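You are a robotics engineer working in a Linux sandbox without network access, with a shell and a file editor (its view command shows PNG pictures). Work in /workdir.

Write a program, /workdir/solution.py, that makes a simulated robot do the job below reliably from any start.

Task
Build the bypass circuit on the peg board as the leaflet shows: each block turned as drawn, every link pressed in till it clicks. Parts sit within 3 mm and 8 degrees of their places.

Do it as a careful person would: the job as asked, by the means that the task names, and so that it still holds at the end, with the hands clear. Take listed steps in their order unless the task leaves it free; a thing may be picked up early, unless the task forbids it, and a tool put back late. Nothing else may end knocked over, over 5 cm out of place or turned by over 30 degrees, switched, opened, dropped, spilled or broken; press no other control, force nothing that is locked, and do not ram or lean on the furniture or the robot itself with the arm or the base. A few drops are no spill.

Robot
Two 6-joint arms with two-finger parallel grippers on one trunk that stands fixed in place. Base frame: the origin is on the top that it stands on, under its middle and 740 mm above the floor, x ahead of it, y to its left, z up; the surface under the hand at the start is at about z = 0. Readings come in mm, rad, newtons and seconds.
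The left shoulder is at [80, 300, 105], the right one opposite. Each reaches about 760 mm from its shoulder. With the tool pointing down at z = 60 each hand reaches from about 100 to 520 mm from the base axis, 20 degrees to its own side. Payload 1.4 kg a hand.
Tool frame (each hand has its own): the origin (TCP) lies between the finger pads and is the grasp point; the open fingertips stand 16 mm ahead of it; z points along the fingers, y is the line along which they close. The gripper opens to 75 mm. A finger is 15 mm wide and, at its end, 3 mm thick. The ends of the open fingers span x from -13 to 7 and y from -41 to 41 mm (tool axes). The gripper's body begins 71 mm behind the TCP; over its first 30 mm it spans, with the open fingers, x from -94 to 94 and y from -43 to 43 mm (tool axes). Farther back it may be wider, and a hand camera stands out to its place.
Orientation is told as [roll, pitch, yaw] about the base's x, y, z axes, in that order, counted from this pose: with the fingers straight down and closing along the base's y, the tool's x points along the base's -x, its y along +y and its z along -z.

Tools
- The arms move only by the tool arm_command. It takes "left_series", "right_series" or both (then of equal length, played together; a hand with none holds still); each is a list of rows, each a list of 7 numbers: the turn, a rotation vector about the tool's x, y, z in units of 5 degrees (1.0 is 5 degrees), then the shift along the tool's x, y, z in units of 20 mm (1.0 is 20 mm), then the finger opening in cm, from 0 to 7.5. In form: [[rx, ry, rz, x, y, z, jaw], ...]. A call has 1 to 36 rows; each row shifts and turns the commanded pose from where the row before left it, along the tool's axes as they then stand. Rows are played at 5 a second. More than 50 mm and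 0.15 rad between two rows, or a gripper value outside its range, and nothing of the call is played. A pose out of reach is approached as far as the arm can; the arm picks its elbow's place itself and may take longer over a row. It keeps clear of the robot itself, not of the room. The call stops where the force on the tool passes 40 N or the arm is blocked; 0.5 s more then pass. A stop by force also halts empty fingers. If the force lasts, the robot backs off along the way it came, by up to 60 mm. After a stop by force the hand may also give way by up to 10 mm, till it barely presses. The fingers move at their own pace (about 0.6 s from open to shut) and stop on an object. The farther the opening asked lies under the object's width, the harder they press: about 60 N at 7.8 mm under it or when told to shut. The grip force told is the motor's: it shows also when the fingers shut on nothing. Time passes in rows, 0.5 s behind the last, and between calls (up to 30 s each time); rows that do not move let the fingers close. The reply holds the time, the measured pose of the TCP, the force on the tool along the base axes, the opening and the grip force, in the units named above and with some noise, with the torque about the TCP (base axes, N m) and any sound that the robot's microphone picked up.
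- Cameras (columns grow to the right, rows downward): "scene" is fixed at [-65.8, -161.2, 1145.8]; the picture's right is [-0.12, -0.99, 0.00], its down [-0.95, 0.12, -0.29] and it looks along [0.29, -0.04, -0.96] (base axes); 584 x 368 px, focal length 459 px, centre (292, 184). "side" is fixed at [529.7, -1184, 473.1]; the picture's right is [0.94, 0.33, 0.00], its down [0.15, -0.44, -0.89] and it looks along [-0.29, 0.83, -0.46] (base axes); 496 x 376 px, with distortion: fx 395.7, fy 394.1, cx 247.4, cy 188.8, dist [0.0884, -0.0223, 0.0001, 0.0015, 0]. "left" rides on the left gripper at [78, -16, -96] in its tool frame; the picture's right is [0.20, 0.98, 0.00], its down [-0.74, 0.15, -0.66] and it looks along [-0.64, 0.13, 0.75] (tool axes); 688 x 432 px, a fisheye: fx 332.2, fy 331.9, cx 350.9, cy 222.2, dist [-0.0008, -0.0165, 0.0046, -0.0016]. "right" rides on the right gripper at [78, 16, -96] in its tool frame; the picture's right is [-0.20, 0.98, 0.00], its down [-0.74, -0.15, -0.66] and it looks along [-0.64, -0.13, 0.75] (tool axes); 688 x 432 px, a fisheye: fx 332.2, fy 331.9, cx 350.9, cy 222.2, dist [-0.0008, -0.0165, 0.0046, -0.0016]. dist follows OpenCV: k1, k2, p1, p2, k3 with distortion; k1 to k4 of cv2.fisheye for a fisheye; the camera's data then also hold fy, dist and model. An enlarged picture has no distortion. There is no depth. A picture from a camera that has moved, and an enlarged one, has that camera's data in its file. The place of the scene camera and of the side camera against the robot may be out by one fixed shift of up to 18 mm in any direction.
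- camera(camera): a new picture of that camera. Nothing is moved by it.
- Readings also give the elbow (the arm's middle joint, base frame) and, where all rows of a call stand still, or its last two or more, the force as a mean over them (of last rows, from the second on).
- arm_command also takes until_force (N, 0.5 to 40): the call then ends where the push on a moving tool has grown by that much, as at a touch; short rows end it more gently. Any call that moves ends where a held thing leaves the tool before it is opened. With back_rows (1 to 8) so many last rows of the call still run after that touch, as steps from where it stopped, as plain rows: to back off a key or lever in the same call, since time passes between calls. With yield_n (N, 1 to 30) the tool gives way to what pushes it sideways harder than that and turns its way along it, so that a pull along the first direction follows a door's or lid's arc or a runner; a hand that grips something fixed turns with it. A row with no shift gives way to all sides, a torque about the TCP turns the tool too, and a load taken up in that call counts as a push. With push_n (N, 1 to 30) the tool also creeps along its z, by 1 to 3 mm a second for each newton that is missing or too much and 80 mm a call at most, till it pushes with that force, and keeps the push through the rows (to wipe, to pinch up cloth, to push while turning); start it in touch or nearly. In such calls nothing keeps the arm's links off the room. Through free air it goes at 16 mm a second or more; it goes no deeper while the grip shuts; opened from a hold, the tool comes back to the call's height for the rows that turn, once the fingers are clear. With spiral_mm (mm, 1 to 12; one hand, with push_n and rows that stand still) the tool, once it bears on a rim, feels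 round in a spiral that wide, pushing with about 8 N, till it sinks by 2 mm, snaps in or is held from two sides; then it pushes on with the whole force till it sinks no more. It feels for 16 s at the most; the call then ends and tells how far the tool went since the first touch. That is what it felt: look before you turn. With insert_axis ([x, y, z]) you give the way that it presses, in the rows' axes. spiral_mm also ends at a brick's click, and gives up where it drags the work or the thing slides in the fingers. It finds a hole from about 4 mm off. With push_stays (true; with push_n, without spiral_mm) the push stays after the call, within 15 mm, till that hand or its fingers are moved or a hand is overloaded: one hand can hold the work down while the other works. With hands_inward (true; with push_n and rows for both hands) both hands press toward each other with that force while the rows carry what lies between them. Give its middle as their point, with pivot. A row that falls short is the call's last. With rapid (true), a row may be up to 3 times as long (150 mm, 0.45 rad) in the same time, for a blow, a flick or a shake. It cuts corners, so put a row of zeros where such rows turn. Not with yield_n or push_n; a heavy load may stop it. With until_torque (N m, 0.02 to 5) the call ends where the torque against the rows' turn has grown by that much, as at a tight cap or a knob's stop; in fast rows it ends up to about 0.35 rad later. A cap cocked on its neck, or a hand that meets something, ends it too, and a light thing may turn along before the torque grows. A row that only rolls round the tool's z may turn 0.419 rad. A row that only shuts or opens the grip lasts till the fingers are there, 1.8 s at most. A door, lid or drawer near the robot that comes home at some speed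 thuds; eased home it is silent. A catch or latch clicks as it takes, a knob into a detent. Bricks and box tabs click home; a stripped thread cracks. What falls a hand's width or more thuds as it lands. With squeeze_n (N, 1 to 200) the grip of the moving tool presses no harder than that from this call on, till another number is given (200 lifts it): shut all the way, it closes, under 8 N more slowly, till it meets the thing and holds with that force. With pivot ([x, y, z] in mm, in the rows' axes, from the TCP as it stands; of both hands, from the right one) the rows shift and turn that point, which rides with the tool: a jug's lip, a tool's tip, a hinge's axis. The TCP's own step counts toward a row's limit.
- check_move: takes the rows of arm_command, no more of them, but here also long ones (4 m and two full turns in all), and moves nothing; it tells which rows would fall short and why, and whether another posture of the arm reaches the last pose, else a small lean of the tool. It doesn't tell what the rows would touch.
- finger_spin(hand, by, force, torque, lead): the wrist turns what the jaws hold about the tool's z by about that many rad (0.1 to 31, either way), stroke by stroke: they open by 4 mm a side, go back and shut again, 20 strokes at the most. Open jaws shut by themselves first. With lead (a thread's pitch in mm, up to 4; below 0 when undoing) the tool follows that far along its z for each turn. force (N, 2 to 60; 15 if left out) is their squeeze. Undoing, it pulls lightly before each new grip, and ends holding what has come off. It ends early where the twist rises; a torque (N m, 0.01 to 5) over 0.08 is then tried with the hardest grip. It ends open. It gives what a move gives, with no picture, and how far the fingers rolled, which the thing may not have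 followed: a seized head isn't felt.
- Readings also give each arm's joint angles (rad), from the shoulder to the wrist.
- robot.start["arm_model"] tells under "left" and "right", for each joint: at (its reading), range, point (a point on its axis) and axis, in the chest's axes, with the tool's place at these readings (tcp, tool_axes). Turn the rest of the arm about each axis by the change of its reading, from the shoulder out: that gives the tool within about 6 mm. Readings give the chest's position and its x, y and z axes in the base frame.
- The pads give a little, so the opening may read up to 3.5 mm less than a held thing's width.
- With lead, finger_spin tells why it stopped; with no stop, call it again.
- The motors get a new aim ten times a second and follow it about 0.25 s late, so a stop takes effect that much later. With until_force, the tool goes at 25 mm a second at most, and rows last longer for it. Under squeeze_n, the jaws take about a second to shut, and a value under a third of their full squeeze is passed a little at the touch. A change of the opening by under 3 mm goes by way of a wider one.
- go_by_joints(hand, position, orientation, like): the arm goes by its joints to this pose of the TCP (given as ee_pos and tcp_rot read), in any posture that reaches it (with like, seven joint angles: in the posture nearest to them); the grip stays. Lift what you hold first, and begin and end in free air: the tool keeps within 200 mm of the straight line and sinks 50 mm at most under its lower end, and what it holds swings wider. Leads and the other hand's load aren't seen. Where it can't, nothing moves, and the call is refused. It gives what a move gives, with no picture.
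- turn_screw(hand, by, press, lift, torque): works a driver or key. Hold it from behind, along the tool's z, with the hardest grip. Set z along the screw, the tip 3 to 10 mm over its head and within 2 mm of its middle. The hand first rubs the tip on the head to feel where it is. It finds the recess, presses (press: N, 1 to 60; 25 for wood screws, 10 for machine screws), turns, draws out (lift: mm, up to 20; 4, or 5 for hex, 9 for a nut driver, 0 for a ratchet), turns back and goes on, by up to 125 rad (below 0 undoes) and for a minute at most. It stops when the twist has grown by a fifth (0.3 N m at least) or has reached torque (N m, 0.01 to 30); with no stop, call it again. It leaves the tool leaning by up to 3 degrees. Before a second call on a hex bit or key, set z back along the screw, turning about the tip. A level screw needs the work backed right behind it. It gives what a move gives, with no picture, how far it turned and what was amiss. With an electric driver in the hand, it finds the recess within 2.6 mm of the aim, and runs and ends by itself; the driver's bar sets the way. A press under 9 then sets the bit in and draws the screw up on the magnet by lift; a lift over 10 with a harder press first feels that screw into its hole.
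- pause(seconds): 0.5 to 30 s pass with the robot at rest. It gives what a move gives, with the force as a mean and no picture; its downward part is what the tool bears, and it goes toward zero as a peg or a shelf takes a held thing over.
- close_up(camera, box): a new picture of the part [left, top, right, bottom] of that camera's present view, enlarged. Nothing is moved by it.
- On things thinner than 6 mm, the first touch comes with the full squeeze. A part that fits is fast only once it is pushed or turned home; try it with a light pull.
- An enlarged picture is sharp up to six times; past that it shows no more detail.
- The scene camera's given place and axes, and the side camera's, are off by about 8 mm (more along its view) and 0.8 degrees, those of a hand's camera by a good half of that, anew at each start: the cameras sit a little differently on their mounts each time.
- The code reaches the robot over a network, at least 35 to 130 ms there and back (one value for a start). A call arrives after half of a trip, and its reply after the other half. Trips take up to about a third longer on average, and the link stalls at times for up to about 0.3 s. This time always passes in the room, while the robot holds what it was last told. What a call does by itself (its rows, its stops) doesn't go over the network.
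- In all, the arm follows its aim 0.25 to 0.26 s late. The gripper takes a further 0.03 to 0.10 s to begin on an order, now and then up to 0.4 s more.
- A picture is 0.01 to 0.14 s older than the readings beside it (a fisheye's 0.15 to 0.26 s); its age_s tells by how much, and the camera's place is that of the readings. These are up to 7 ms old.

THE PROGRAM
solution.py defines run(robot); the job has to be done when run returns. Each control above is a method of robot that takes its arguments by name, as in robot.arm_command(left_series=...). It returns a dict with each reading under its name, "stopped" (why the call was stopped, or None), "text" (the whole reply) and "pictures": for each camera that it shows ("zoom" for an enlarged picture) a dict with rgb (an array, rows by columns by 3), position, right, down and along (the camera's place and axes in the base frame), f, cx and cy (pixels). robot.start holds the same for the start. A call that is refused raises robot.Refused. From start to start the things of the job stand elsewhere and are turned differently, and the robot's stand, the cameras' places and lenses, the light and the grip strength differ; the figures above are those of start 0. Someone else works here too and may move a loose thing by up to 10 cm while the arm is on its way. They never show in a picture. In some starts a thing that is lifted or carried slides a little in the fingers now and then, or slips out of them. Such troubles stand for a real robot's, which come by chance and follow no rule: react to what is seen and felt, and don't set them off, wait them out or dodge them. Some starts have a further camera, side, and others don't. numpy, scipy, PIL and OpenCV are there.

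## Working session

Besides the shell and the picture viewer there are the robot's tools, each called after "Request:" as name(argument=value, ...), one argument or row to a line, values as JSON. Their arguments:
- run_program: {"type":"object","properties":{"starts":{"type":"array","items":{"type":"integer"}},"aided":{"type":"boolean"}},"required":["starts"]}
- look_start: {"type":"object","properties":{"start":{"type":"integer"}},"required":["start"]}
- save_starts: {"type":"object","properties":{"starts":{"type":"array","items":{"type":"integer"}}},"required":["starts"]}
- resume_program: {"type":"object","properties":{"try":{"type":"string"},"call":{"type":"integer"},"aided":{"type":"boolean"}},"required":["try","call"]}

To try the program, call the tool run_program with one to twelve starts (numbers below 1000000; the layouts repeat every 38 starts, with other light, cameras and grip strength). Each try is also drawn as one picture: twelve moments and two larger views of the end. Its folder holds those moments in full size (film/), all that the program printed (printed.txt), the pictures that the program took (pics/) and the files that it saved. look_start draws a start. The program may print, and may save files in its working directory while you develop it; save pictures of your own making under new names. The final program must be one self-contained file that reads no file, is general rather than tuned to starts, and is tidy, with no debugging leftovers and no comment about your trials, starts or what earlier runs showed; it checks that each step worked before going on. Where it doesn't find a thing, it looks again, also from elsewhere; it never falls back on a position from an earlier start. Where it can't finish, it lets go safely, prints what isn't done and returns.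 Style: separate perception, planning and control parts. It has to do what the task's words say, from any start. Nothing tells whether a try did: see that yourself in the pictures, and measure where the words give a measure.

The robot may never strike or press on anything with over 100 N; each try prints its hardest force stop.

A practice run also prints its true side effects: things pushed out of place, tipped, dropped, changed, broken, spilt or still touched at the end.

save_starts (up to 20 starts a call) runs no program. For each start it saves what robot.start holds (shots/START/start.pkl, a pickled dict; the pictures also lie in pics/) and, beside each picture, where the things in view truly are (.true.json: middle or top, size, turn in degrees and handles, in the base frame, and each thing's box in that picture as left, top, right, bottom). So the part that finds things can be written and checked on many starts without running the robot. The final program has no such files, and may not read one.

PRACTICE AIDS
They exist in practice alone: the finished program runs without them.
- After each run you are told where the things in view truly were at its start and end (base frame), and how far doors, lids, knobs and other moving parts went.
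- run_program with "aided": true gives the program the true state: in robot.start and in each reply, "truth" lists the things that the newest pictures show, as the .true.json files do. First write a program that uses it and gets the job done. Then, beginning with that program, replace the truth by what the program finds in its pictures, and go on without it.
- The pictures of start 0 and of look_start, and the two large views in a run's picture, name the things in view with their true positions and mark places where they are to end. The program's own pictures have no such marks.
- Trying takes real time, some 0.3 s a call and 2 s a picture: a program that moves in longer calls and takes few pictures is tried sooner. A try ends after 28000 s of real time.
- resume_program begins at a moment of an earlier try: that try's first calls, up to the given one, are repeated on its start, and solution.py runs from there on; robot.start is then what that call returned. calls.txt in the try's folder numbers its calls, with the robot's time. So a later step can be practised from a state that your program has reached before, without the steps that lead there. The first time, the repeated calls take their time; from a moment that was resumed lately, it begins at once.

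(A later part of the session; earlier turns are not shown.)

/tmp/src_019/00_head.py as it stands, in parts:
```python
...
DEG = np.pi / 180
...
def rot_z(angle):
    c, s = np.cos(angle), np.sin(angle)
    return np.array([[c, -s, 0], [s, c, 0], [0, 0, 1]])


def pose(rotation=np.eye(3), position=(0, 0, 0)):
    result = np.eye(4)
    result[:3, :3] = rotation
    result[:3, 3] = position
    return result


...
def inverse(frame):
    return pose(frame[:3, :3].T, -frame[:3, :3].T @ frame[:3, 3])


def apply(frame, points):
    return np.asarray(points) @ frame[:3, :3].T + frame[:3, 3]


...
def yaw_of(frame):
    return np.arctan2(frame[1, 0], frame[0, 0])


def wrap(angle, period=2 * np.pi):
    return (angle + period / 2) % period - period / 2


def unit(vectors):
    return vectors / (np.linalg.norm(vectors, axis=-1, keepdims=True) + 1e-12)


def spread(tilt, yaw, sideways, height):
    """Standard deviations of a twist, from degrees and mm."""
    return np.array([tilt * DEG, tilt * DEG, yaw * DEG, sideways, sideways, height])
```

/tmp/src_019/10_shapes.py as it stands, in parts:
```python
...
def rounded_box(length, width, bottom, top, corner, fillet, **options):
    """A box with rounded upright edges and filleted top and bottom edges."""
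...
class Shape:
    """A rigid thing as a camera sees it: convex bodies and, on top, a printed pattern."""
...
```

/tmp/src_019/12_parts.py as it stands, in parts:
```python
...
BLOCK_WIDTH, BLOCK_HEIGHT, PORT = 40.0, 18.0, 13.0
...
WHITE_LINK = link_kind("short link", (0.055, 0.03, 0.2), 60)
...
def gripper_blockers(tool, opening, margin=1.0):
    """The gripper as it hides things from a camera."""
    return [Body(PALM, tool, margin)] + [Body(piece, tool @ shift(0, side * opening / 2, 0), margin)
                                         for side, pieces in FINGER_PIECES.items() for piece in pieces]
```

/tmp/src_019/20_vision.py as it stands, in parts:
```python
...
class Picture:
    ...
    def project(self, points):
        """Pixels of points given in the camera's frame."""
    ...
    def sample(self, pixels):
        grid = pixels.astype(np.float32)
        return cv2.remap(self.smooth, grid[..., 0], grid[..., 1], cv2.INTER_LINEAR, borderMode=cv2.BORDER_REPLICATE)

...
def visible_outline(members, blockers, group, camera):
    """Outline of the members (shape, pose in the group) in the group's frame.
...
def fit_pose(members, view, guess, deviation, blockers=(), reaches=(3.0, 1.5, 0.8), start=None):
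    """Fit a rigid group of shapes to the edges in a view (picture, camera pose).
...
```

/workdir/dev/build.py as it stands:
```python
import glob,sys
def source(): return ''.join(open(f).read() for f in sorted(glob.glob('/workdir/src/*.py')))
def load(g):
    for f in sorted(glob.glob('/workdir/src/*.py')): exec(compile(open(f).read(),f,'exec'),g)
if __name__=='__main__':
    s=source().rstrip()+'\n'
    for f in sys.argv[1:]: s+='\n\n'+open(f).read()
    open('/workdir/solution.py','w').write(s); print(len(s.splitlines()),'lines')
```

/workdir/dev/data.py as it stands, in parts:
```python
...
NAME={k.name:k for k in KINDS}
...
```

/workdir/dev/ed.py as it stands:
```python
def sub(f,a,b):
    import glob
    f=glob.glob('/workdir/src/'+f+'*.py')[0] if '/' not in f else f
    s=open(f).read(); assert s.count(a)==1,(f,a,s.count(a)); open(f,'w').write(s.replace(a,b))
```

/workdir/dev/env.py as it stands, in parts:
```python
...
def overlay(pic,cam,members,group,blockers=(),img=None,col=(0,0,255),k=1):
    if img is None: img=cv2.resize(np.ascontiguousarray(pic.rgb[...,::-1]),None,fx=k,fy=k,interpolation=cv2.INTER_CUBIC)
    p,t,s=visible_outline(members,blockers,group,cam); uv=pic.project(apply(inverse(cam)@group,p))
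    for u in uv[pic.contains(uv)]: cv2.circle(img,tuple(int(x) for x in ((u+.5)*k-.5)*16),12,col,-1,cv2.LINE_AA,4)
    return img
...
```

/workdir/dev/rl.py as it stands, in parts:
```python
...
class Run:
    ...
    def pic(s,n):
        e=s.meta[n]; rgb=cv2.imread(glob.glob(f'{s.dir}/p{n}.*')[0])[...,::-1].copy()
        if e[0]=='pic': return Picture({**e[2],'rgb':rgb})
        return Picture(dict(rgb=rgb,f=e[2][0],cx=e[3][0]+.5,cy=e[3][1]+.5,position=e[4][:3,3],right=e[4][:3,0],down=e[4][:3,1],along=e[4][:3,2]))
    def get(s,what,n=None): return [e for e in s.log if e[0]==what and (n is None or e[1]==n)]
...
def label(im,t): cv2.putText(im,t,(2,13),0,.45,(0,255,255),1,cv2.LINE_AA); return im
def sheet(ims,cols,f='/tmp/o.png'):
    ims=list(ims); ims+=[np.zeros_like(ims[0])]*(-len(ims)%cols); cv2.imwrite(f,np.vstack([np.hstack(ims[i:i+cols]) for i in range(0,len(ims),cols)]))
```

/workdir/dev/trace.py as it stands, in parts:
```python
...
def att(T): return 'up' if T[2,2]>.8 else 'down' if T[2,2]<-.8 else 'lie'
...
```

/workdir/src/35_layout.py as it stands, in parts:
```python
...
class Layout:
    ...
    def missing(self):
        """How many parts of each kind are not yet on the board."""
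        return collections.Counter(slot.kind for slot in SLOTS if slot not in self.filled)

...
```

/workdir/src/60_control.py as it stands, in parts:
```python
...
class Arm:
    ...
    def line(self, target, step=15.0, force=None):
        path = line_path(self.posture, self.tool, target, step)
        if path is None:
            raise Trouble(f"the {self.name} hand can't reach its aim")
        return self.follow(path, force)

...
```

```bash
cd /workdir; grep -E "RECOVER|SEAT|SETDOWN|HANDOVER|LETGO|!|pushed|NOPATH|SURVEY|sits|CHECK|plan|LOSE" runs/021_start9/out.txt | sed 's/ on the board//; s/array//g; s/  */ /g; s/stopped in row/row/' | awk '$1>1100' | cut -c1-200 | head -40; awk '$1>=1072 && $1<=1106' runs/021_start9/out.txt | sed 's/ on the board//; s/array//g; s/  */ /g' | cut -c1-150; cd dev; python3 - <<'E'
from rl import *
r=Run('021_start9'); last=None
for _,n,T in r.get('truth'):
    for t in T:
        if t['name']=='inlet block':
            c=(t['centre'],t['tilt'])
            if c!=last and n>300: print(n,c)
            last=c
E
```

```text
1120 1718 SURVEY
1164 1804 ! row 15 (right hand): the force on the tool passed its limit at 40 N (the readings are from after the stop) None [[1.0, -0.9, 0.3]]
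1164 1804 RECOVER the right arm was stopped: row 15 (right hand): the force on the tool passed its limit at 40 N (the readings are from after the stop); the commanded pose is now the measured one [(26
1187 1877 SURVEY
1287 2116 ! short row 1 (row 1: joint 4 at its end (1 is at the shoulder); short by 12.0 mm and 0.035 rad)
1072 1611 load p1071 56.9 m [ 0. 0. -0. 0. 0. 0.]
1072 1611 HANDOVER [260. 0. 140.]
1076 1614 load p1075 56.9 m [ 0. 0. 0. 0. 0. -0.]
1087 1642 grip off [ 0.2 -0.3 0.2 -1.4 -0.2 0.3]
1096 1660 load p1095 11.0 new [ 0.1 1.7 -0.1 -1.4 -0.2 -1.3]
1098 1669 SETDOWN [290. -70. 0.] up
1101 1670 load p1100 10.8 m [-0. 0. -0. 0. 0. 0.]
438 ([361.0, -108.0, 15.0], 18)
```

```bash
cd /workdir; awk '$1>=412 && $1<=450' runs/021_start9/out.txt | sed 's/ on the board//; s/array//g; s/  */ /g' | cut -c1-150; awk '$1>=1158 && $1<=1166' runs/021_start9/out.txt | sed 's/array//g; s/  */ /g' | cut -c1-420; cd dev; cat > t.py <<'E'
from rl import *
r=Run('021_start9')
ims=[]
for e in [e for e in r.get('load') if 420<e[1]<440]:
    n=e[1]; p=r.pic(n+1); m=r.meta[n+1]; im=overlay(p,e[2],[(NAME[e[3]].shape,np.eye(4))],e[4],gripper_blockers(m[5],m[6],.7))
    ims.append(label(im[:,130:560].copy(),str(n)))
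    T=[t for t in r.get('truth',n)[0][2] if t['name']=='short link' and t['centre'][2]>30]; print(n,[(t['centre'],t['yaw'],t['tilt']) for t in T],apply(e[4],[0,0,9]),np.degrees(np.arccos(e[4][2,2])))
sheet(ims,3)
E
python3 t.py
```

```text
 412 670 parts p412 3s sho(202,-357,13 up 142 s192) sho(295,-401,9 up 53 s134)
 412 670 plan 0s 1 ('R', 'sho(295,-401,9 up 53 s134)', 'axis', 1, 'g0.5 c1.4 care0')
 418 680 grip off [-0. -0.1 0.1 -0.2 -0.9 -0.9]
 423 684 load p422 11.0 new [-0.7 0.2 -0.1 1.4 -0.4 -1.9]
 424 688 SEAT short link at (0, 60) real 831
 429 692 load p428 11.0 m [ 0. 0. -0. 0. -0.1 -0. ]
 429 692 board p428 0.76 1519 [-0.1 -0.1 -0.1 0. -0. 0.2] doubt [0.1 0.1 0.1 0.3 0.3 0.2]
 431 695 push from [-0.3 -0. 11.8] [ 0.1 -0.1 -0. ]
 433 715 felt 17s [ 0.7 3.1 -4.2] {'the right tool went since the first touch': [0.2, -0.6, -2.8], 'truth': [{'name': 'inlet block', 'centre': [360.0,
 433 715 pushed False [ 0.6 -0.7 0.4] [1.9, -5.3, 7.7]
 439 721 load p438 11.0 m [-0. 0. -0. 0. -0. -0.]
 439 721 board p438 0.73 1557 [-0.1 0. 0. -0.7 0.6 0.1] doubt [0.1 0.1 0. 0.3 0.3 0.2]
 442 725 push from [-0.1 -0.1 12. ] [0. 0.2 0.1]
 443 728 ! stopped in row 11 (right hand): touch snap 10.0 [[1.4, 1.6, 3.3]]
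 443 728 pushed True [ 1. 0.6 -1.9] [1.4, 1.6, 3.3]
 448 734 board p448 0.73 1851 [ 0.1 0.3 -0.1 -0.5 -0.1 -0.3] doubt [0.1 0.1 0. 0.3 0.3 0.2]
 448 734 plan 1s 8 ('R', 'sho(202,-357,13 up 142 s192)', 'axis', 1, 'g0.5 c1.7 care0')
1158 1784 parts p1158 0s
1158 1784 FURTHER 183
1161 1788 parts p1161 0s
1161 1788 FURTHER 177
1164 1804 ! stopped in row 15 (right hand): the force on the tool passed its limit at 40 N (the readings are from after the stop) None [[1.0, -0.9, 0.3]]
1164 1804 RECOVER the right arm was stopped: stopped in row 15 (right hand): the force on the tool passed its limit at 40 N (the readings are from after the stop); the commanded pose is now the measured one [(26.9, ([-110.2, 491. , 156.5])), (74.9, ([ -32.4, -232.5, 114.3]))]
1166 1806 FURTHER 166
422 [([318.0, -396.0, 37.0], -126.0, 2)] [ 300.83 -396.68   36.08] 3.0467699962188575
428 [([360.0, -191.0, 52.0], -90.0, 1)] [ 343.42 -191.08   50.32] 0.13573813329439885
438 [([360.0, -194.0, 53.0], -90.0, 1)] [ 343.56 -193.38   50.84] 0.41645903478695717
```

View /tmp/o.png

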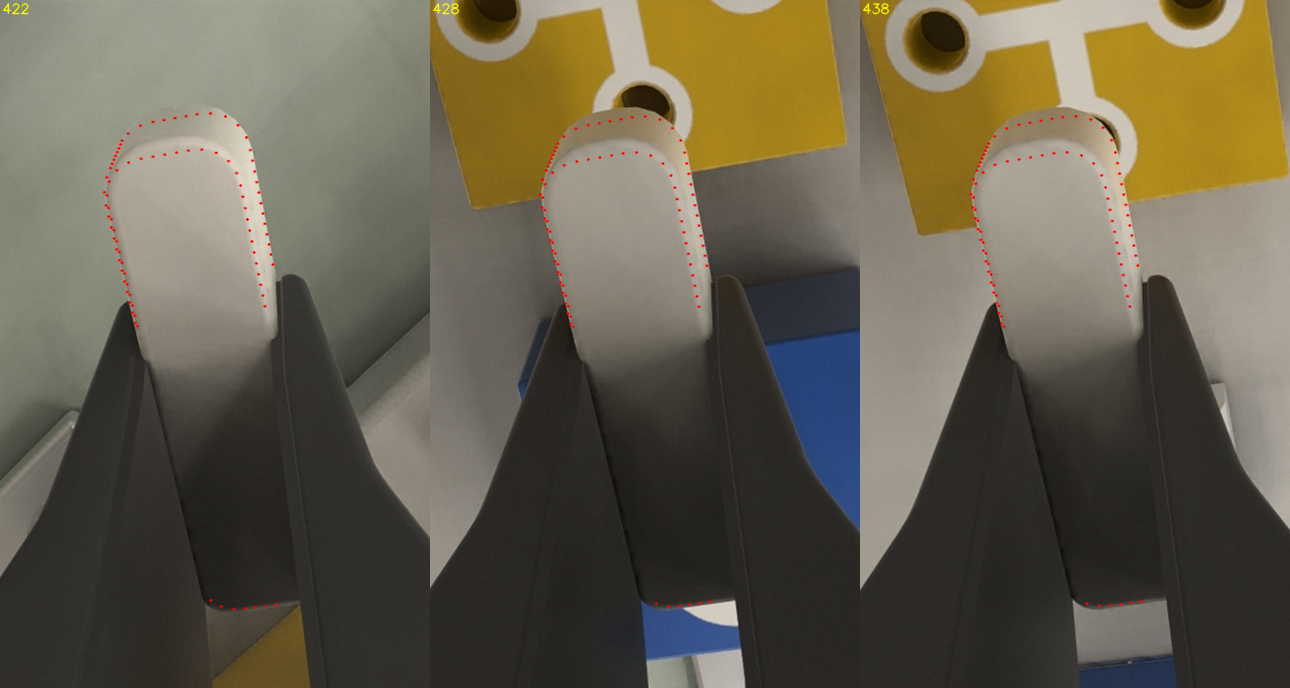

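```bash
cd /workdir/dev; export OMP_NUM_THREADS=1; cat > t.py <<'E'
from rl import *
ims=[]
for name in ('021_start3','021_start11','021_start17'):
  r=Run(name)
  for e in r.get('hover'):
    n=e[1]; T=e[4]; v=unit(inverse(T)[:3,:3]@(e[2][:3,3]-T[:3,3]))
    if abs(v[0])<.45:
        p=r.pic(n); ims.append(label(cv2.resize(p.rgb[...,::-1],(480,480),interpolation=cv2.INTER_AREA),f'{name[9:]}:{n} {att(T)} {v}'))
print(len(ims)); sheet(ims[:6],3)
E
python3 t.py
```

```text
19
```

View /tmp/o.png

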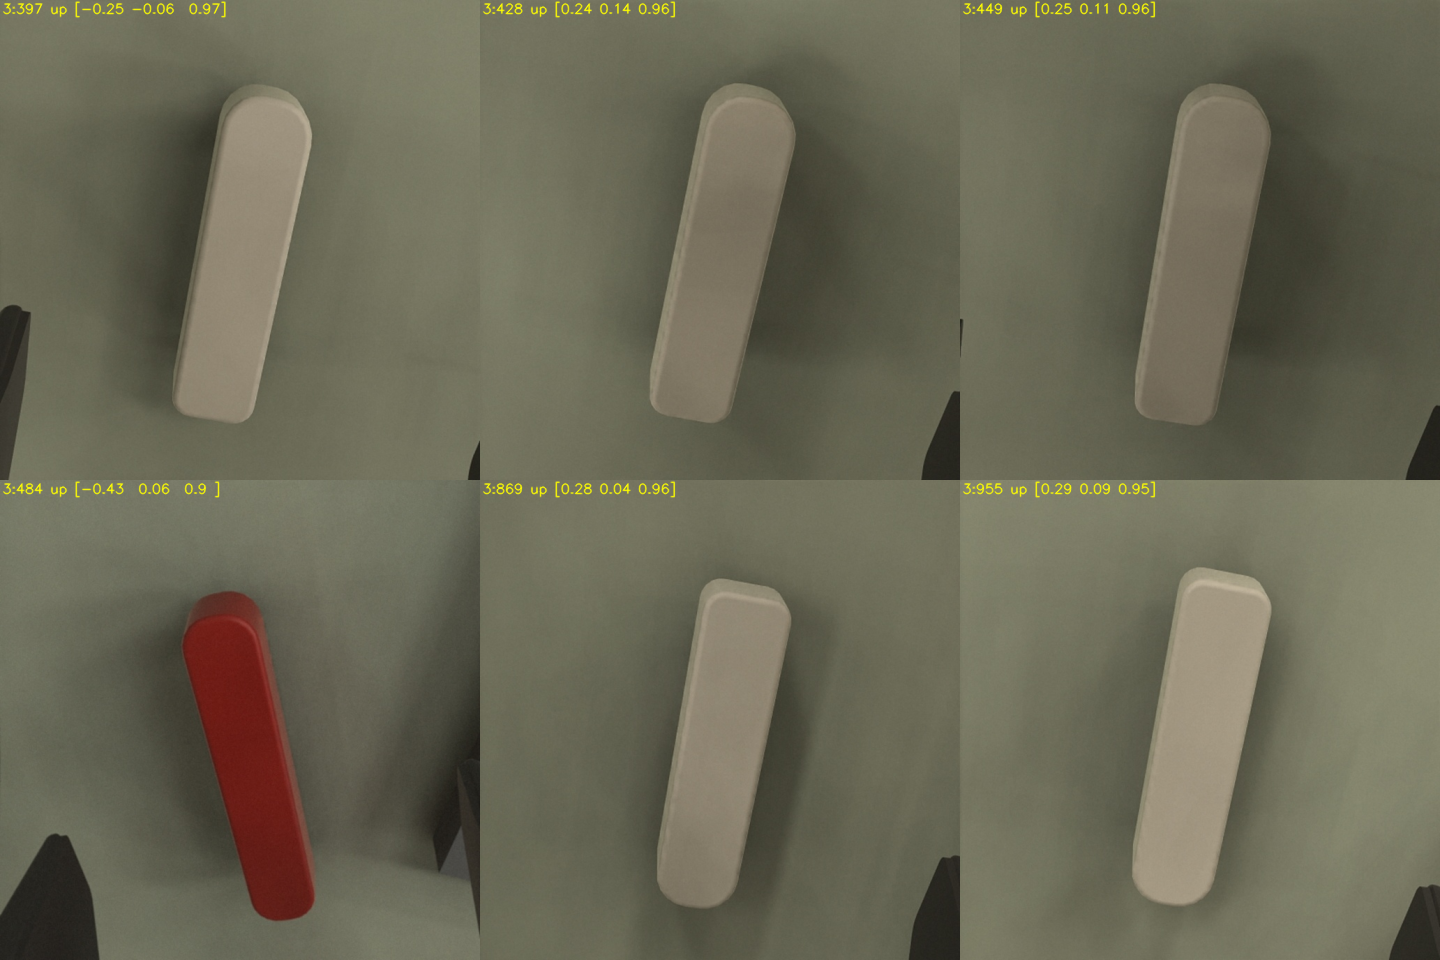

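```bash
cd /workdir/dev; export OMP_NUM_THREADS=1; cat > t.py <<'E'
from rl import *
ims=[];red=[]
for name in ('021_start3','021_start11','021_start17','021_start9'):
  r=Run(name); TR=r.get('truth')
  for e in r.get('hover'):
    n=e[1]; T=e[4]; k=NAME[e[3]]; cam=e[2]
    if att(T)!='up': continue
    p=r.pic(n); f=fit_pose([(k.shape,np.eye(4))],(p,cam),T,spread(1,5,3,1),(),(2,1.2,.8)); T=f.pose
    if k is WHITE_LINK:
        t=[t for t in [x for x in TR if x[1]==e[5]][0][2] if t['name']==k.name]; t=min(t,key=lambda t:np.linalg.norm(t['centre']-T[:3,3]))
        if abs(wrap(t['yaw']*DEG-yaw_of(T)))>1.5: T=T@pose(rot_z(np.pi))
    x,y=np.meshgrid(np.arange(-33,33,.125),np.arange(9,-9,-.125)); P=np.dstack([x,y,0*x+17.5]); im=p.sample(p.project(apply(inverse(cam)@T,P)))[...,::-1]
    im=np.clip(im*150/im[60:84,100:400].max(-1).mean(),0,255).astype('u1').copy()
    for sx in(-1,1): cv2.line(im,(int(264+sx*4*k.size[0]),0),(int(264+sx*4*k.size[0]),143),(0,255,0),1)
    for sy in(-1,1): cv2.line(im,(0,72+48*sy),(40,72+48*sy),(0,255,0),1)
    v=unit(inverse(T)[:3,:3]@(cam[:3,3]-T[:3,3])); (ims if k is WHITE_LINK else red).append(label(im,f'{name[9:]}:{n} {v}'))
print(len(ims),len(red)); sheet(ims[::2][:12]+red[::2][:6],3)
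E
python3 t.py
```

```text
27 17
```

View /tmp/o.png

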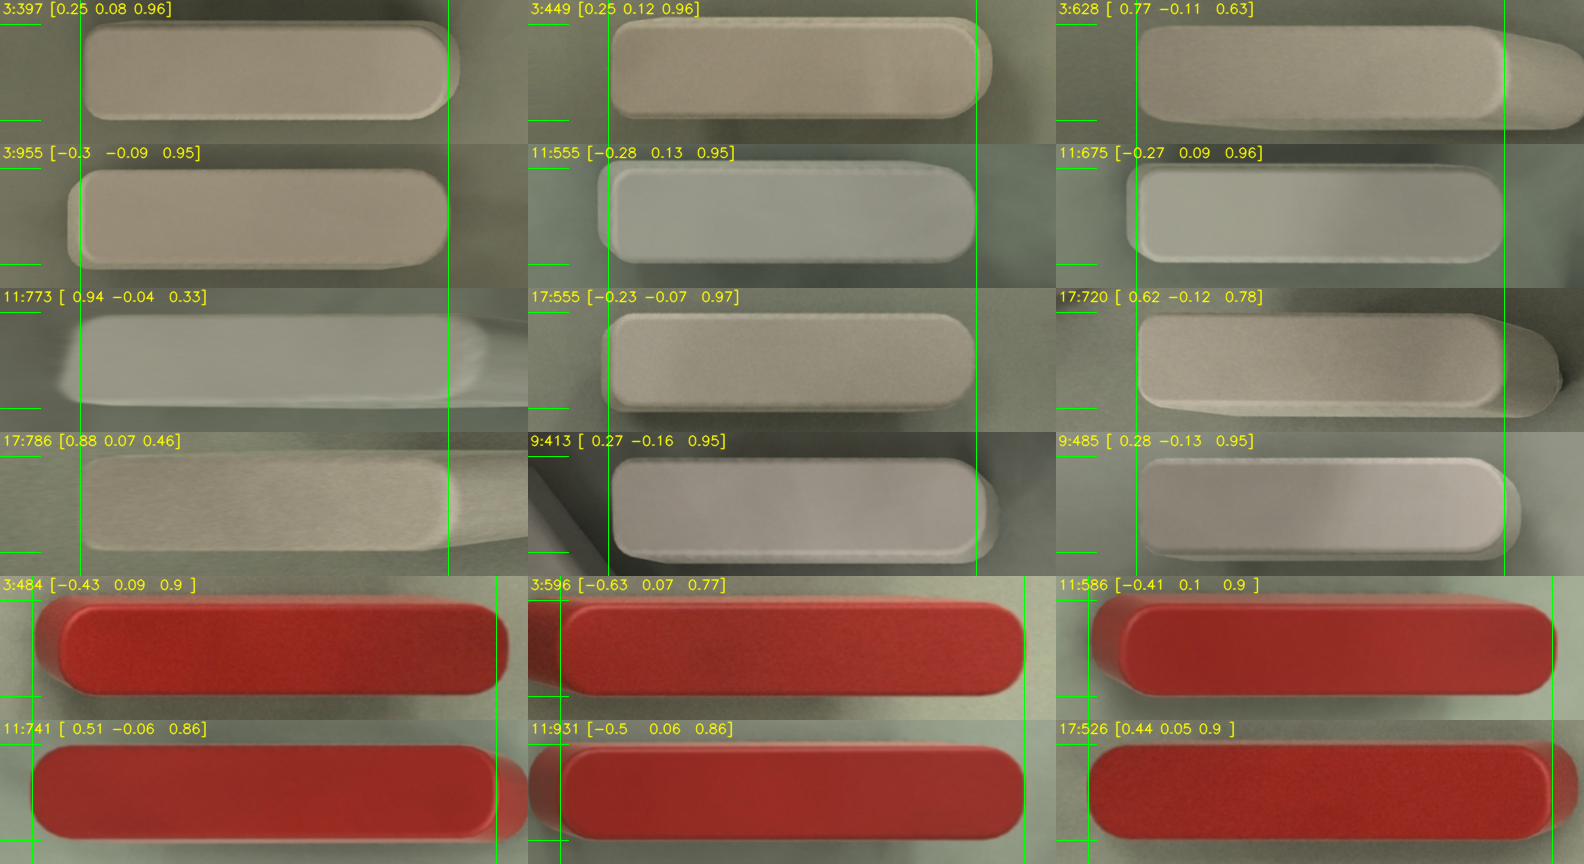

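```bash
cd /workdir/dev; export OMP_NUM_THREADS=1; cat > t.py <<'E'
from rl import *
ims=[]
for name in ('021_start3','021_start11','021_start17','021_start9'):
  r=Run(name); c=0
  for e in r.get('hover'):
    n=e[1]; T=e[4]; k=NAME[e[3]]; cam=e[2]
    if att(T)!='lie': continue
    p=r.pic(n); f=fit_pose([(k.shape,np.eye(4))],(p,cam),T,spread(1,1,3,3),(),(2,1.2,.8)); T=f.pose
    v=unit(inverse(T)[:3,:3]@(cam[:3,3]-T[:3,3])); c+=1
    if c>3: continue
    x,z=np.meshgrid(np.arange(-33,33,.125),np.arange(21,-3,-.125)); P=np.dstack([x,0*x,z]); im=p.sample(p.project(apply(inverse(cam)@T,P)))[...,::-1]
    im=np.clip(im*1.4,0,255).astype('u1').copy()
    ov=overlay(p,cam,[(k.shape,np.eye(4))],T); pts,_,_=visible_outline([(k.shape,np.eye(4))],(),T,cam); eye=apply(inverse(T),cam[:3,3]); q=eye+(pts-eye)*(eye[1]/(eye[1]-pts[:,1:2]))
    for a in q: cv2.circle(im,(int((a[0]+33)*8),int((21-a[2])*8)),1,(0,255,0),-1)
    ims.append(label(im,f'{name[9:]}:{n} {v}'))
print(len(ims)); sheet(ims[:9],3)
E
python3 t.py
```

```text
7
```

View /tmp/o.png

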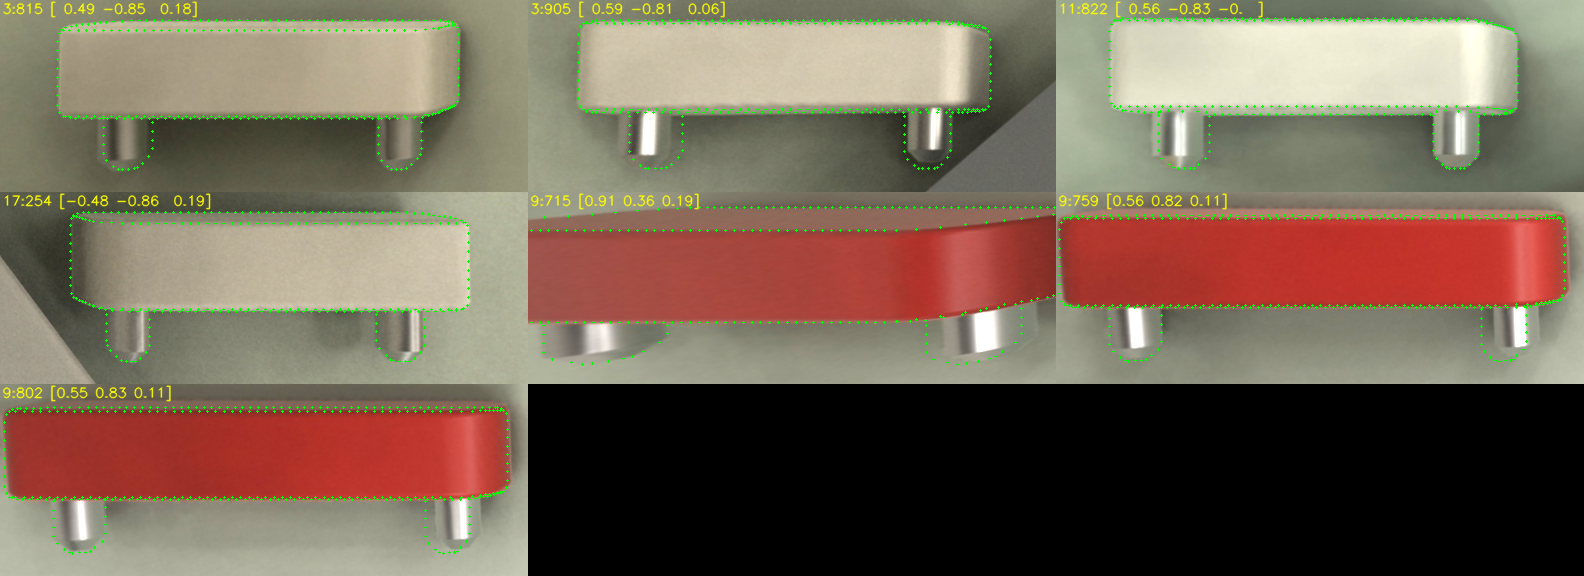

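```bash
cd /workdir/dev; export OMP_NUM_THREADS=1; python3 - <<'E'
from ed import sub
sub('10','''def rounded_box(length, width, bottom, top, corner, fillet, **options):
    """A box with rounded upright edges and filleted top and bottom edges."""
    points = []
    for lift in np.radians([0, 45, 90]):
        inset, rise = fillet * (1 - np.cos(lift)), fillet * (1 - np.sin(lift))
        for angle, sx, sy in itertools.product(np.radians([0, 22.5, 45, 67.5, 90]), (-1, 1), (-1, 1)):
''','''def rounded_box(length, width, bottom, top, corners, fillet, **options):
    """A box with filleted top and bottom edges, and upright edges rounded by one radius at each end."""
    points = []
    for lift in np.radians([0, 45, 90]):
        inset, rise = fillet * (1 - np.cos(lift)), fillet * (1 - np.sin(lift))
        for angle, (sx, corner), sy in itertools.product(np.arange(5) * np.pi / 8, zip((-1, 1), corners), (-1, 1)):
''')
sub('12','0, BLOCK_HEIGHT, 0.6, 0.5,','0, BLOCK_HEIGHT, (0.6, 0.6), 0.5,')
sub('12','BOARD_SIZE[2], 2.0, 1.5,','BOARD_SIZE[2], (2.0, 2.0), 1.5,')
sub('12','LINK_HEIGHT, 3.5, 1.1,','LINK_HEIGHT, (3.5, 3.5), 1.1,')
E
python3 build.py trace.py; cat > loads.py <<'E'
from rl import *
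BOARD={'021_start9':(360,-250),'021_start17':(360,50),'021_start3':(360,150),'021_start11':(360,-250)}
def cases(kind='short link'):
    out=[]
    for name,B in BOARD.items():
        r=Run(name); TR={e[1]:e[2] for e in r.get('truth')}; BF={e[1]:e for e in r.get('board')}; cur=None
        for e in r.get('load'):
            n=e[1]; m=r.meta[n]
            if not e[6]: cur=dict(name=name[9:],n=n,kind=NAME[e[3]],wide=(r.pic(n),e[2]),close=(r.pic(n+1),e[2]),tool=m[5],op=m[6],prior=inverse(m[5])@e[5],got=inverse(m[5])@e[4],ref=None) if e[3]==kind else None
            elif cur and cur['ref'] is None and n in BF:
                t=[t for t in TR[n] if t['name']==kind and t['centre'][2]>38]
                cur['ref']=(inverse(BF[n][3])@m[5],np.array(t[0]['centre'])-[*B,0] if t else None,t[0]['tilt'] if t else None); cur['later']=((r.pic(n),e[2]),(r.pic(n+1),e[2]),m[5]); out.append(cur)
    return out
def err(c,held):
    T=c['ref'][0]@held; d=apply(T,[0,0,9])-c['ref'][1]; ax=c['ref'][0][:3,0]*[1,1,0]; ax=unit(ax); return np.array([d@ax,d@np.cross([0,0,1],ax),d[2],np.degrees(np.arccos(T[2,2]))-c['ref'][2]])
if __name__=='__main__':
    C=cases(); print(len(C))
    for key in('prior','got'):
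        E=np.array([err(c,c[key]) for c in C]); print(key,E.mean(0),E.std(0),np.abs(E).max(0))
    for corners,fil,cre in (((2.8,5),1.1,True),((2.8,5),1.1,False),((2.8,5),.7,True),((2.8,5.5),.8,False),((2.5,5),.7,False),((3,5),1.0,False)):
        S=[Shape([rounded_box(46,12,7,18,c,fil,spacing=.7,creases=cre)]) for c in (corners,corners[::-1])]; E=[];sup=[]
        for c in C:
            fing=gripper_blockers(c['tool'],c['op'],.7)
            f=max((fit_pose([(s,c['prior'])],c['close'],c['tool'],np.array([.8*DEG,1.2*DEG,.8*DEG,2.5,.5,2.5]),fing,(3,1.5,.8,.6,.4)) for s in S),key=lambda f:f.score)
            E.append(err(c,inverse(c['tool'])@f.pose@c['prior'])); sup.append(f.support)
        E=np.array(E); print(corners,fil,cre,'%.2f'%np.mean(sup),E.mean(0),E.std(0),np.abs(E).max(0))
E
python3 loads.py
```

```text
2352 lines
24
prior [ 0.94 -0.04  0.07 -0.52] [1.9  0.33 2.16 1.28] [6.35 0.76 5.25 5.08]
got [ 0.54 -0.11  0.48 -0.88] [0.95 0.33 1.2  1.3 ] [2.39 0.69 3.78 5.8 ]
(2.8, 5) 1.1 True 0.89 [ 0.81 -0.17  0.81 -0.65] [0.79 0.28 0.88 1.27] [3.01 0.74 3.1  5.29]
(2.8, 5) 1.1 False 0.95 [ 0.75 -0.17  0.7  -0.73] [0.95 0.28 0.93 1.4 ] [3.4  0.75 3.65 5.89]
(2.8, 5) 0.7 True 0.91 [ 0.51 -0.15  0.22 -0.68] [0.78 0.28 0.9  1.37] [2.72 0.66 2.88 5.79]
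(2.8, 5.5) 0.8 False 0.95 [ 0.69 -0.16  0.53 -0.64] [0.94 0.28 0.91 1.42] [3.29 0.72 3.38 5.75]
(2.5, 5) 0.7 False 0.96 [ 0.34 -0.14  0.03 -0.69] [0.9  0.27 0.92 1.45] [2.81 0.68 2.9  5.9 ]
(3, 5) 1.0 False 0.96 [ 0.74 -0.16  0.64 -0.72] [0.91 0.27 0.87 1.41] [3.28 0.73 3.44 5.88]
```

```bash
cd /workdir; wc -l src/*; ls dev; ls
```

```text
   129 src/00_head.py
   116 src/10_shapes.py
   166 src/12_parts.py
   205 src/20_vision.py
   196 src/22_detect.py
   157 src/30_arm.py
   196 src/35_layout.py
   159 src/40_room.py
    92 src/45_grasps.py
   191 src/50_planner.py
   187 src/60_control.py
   189 src/65_scout.py
   126 src/68_handler.py
   167 src/70_job.py
  2276 total
__pycache__
boardfit.pkl
boardfit2.pkl
build.py
data.py
dims.py
ed.py
env.py
errm.py
errm2.py
errm3.py
errm4.py
errm5.py
exp1.py
exp2.py
exp3.py
exp4.py
expbase.py
fing0.py
fing1.py
fitboard.py
kin.py
lib0.py
linkm.py
lint.py
loads.py
m1.png
m2.png
mont.py
ortho0.py
plansim.py
pushes.py
refit.py
rl.py
sag.py
scenes.py
selfm.py
selfm2.py
servo.py
showlog.py
t.py
t2.py
t3.py
t4.py
t5.py
trace.py
why.py
dev
pics
runs
shots
solution.py
src
start0
```

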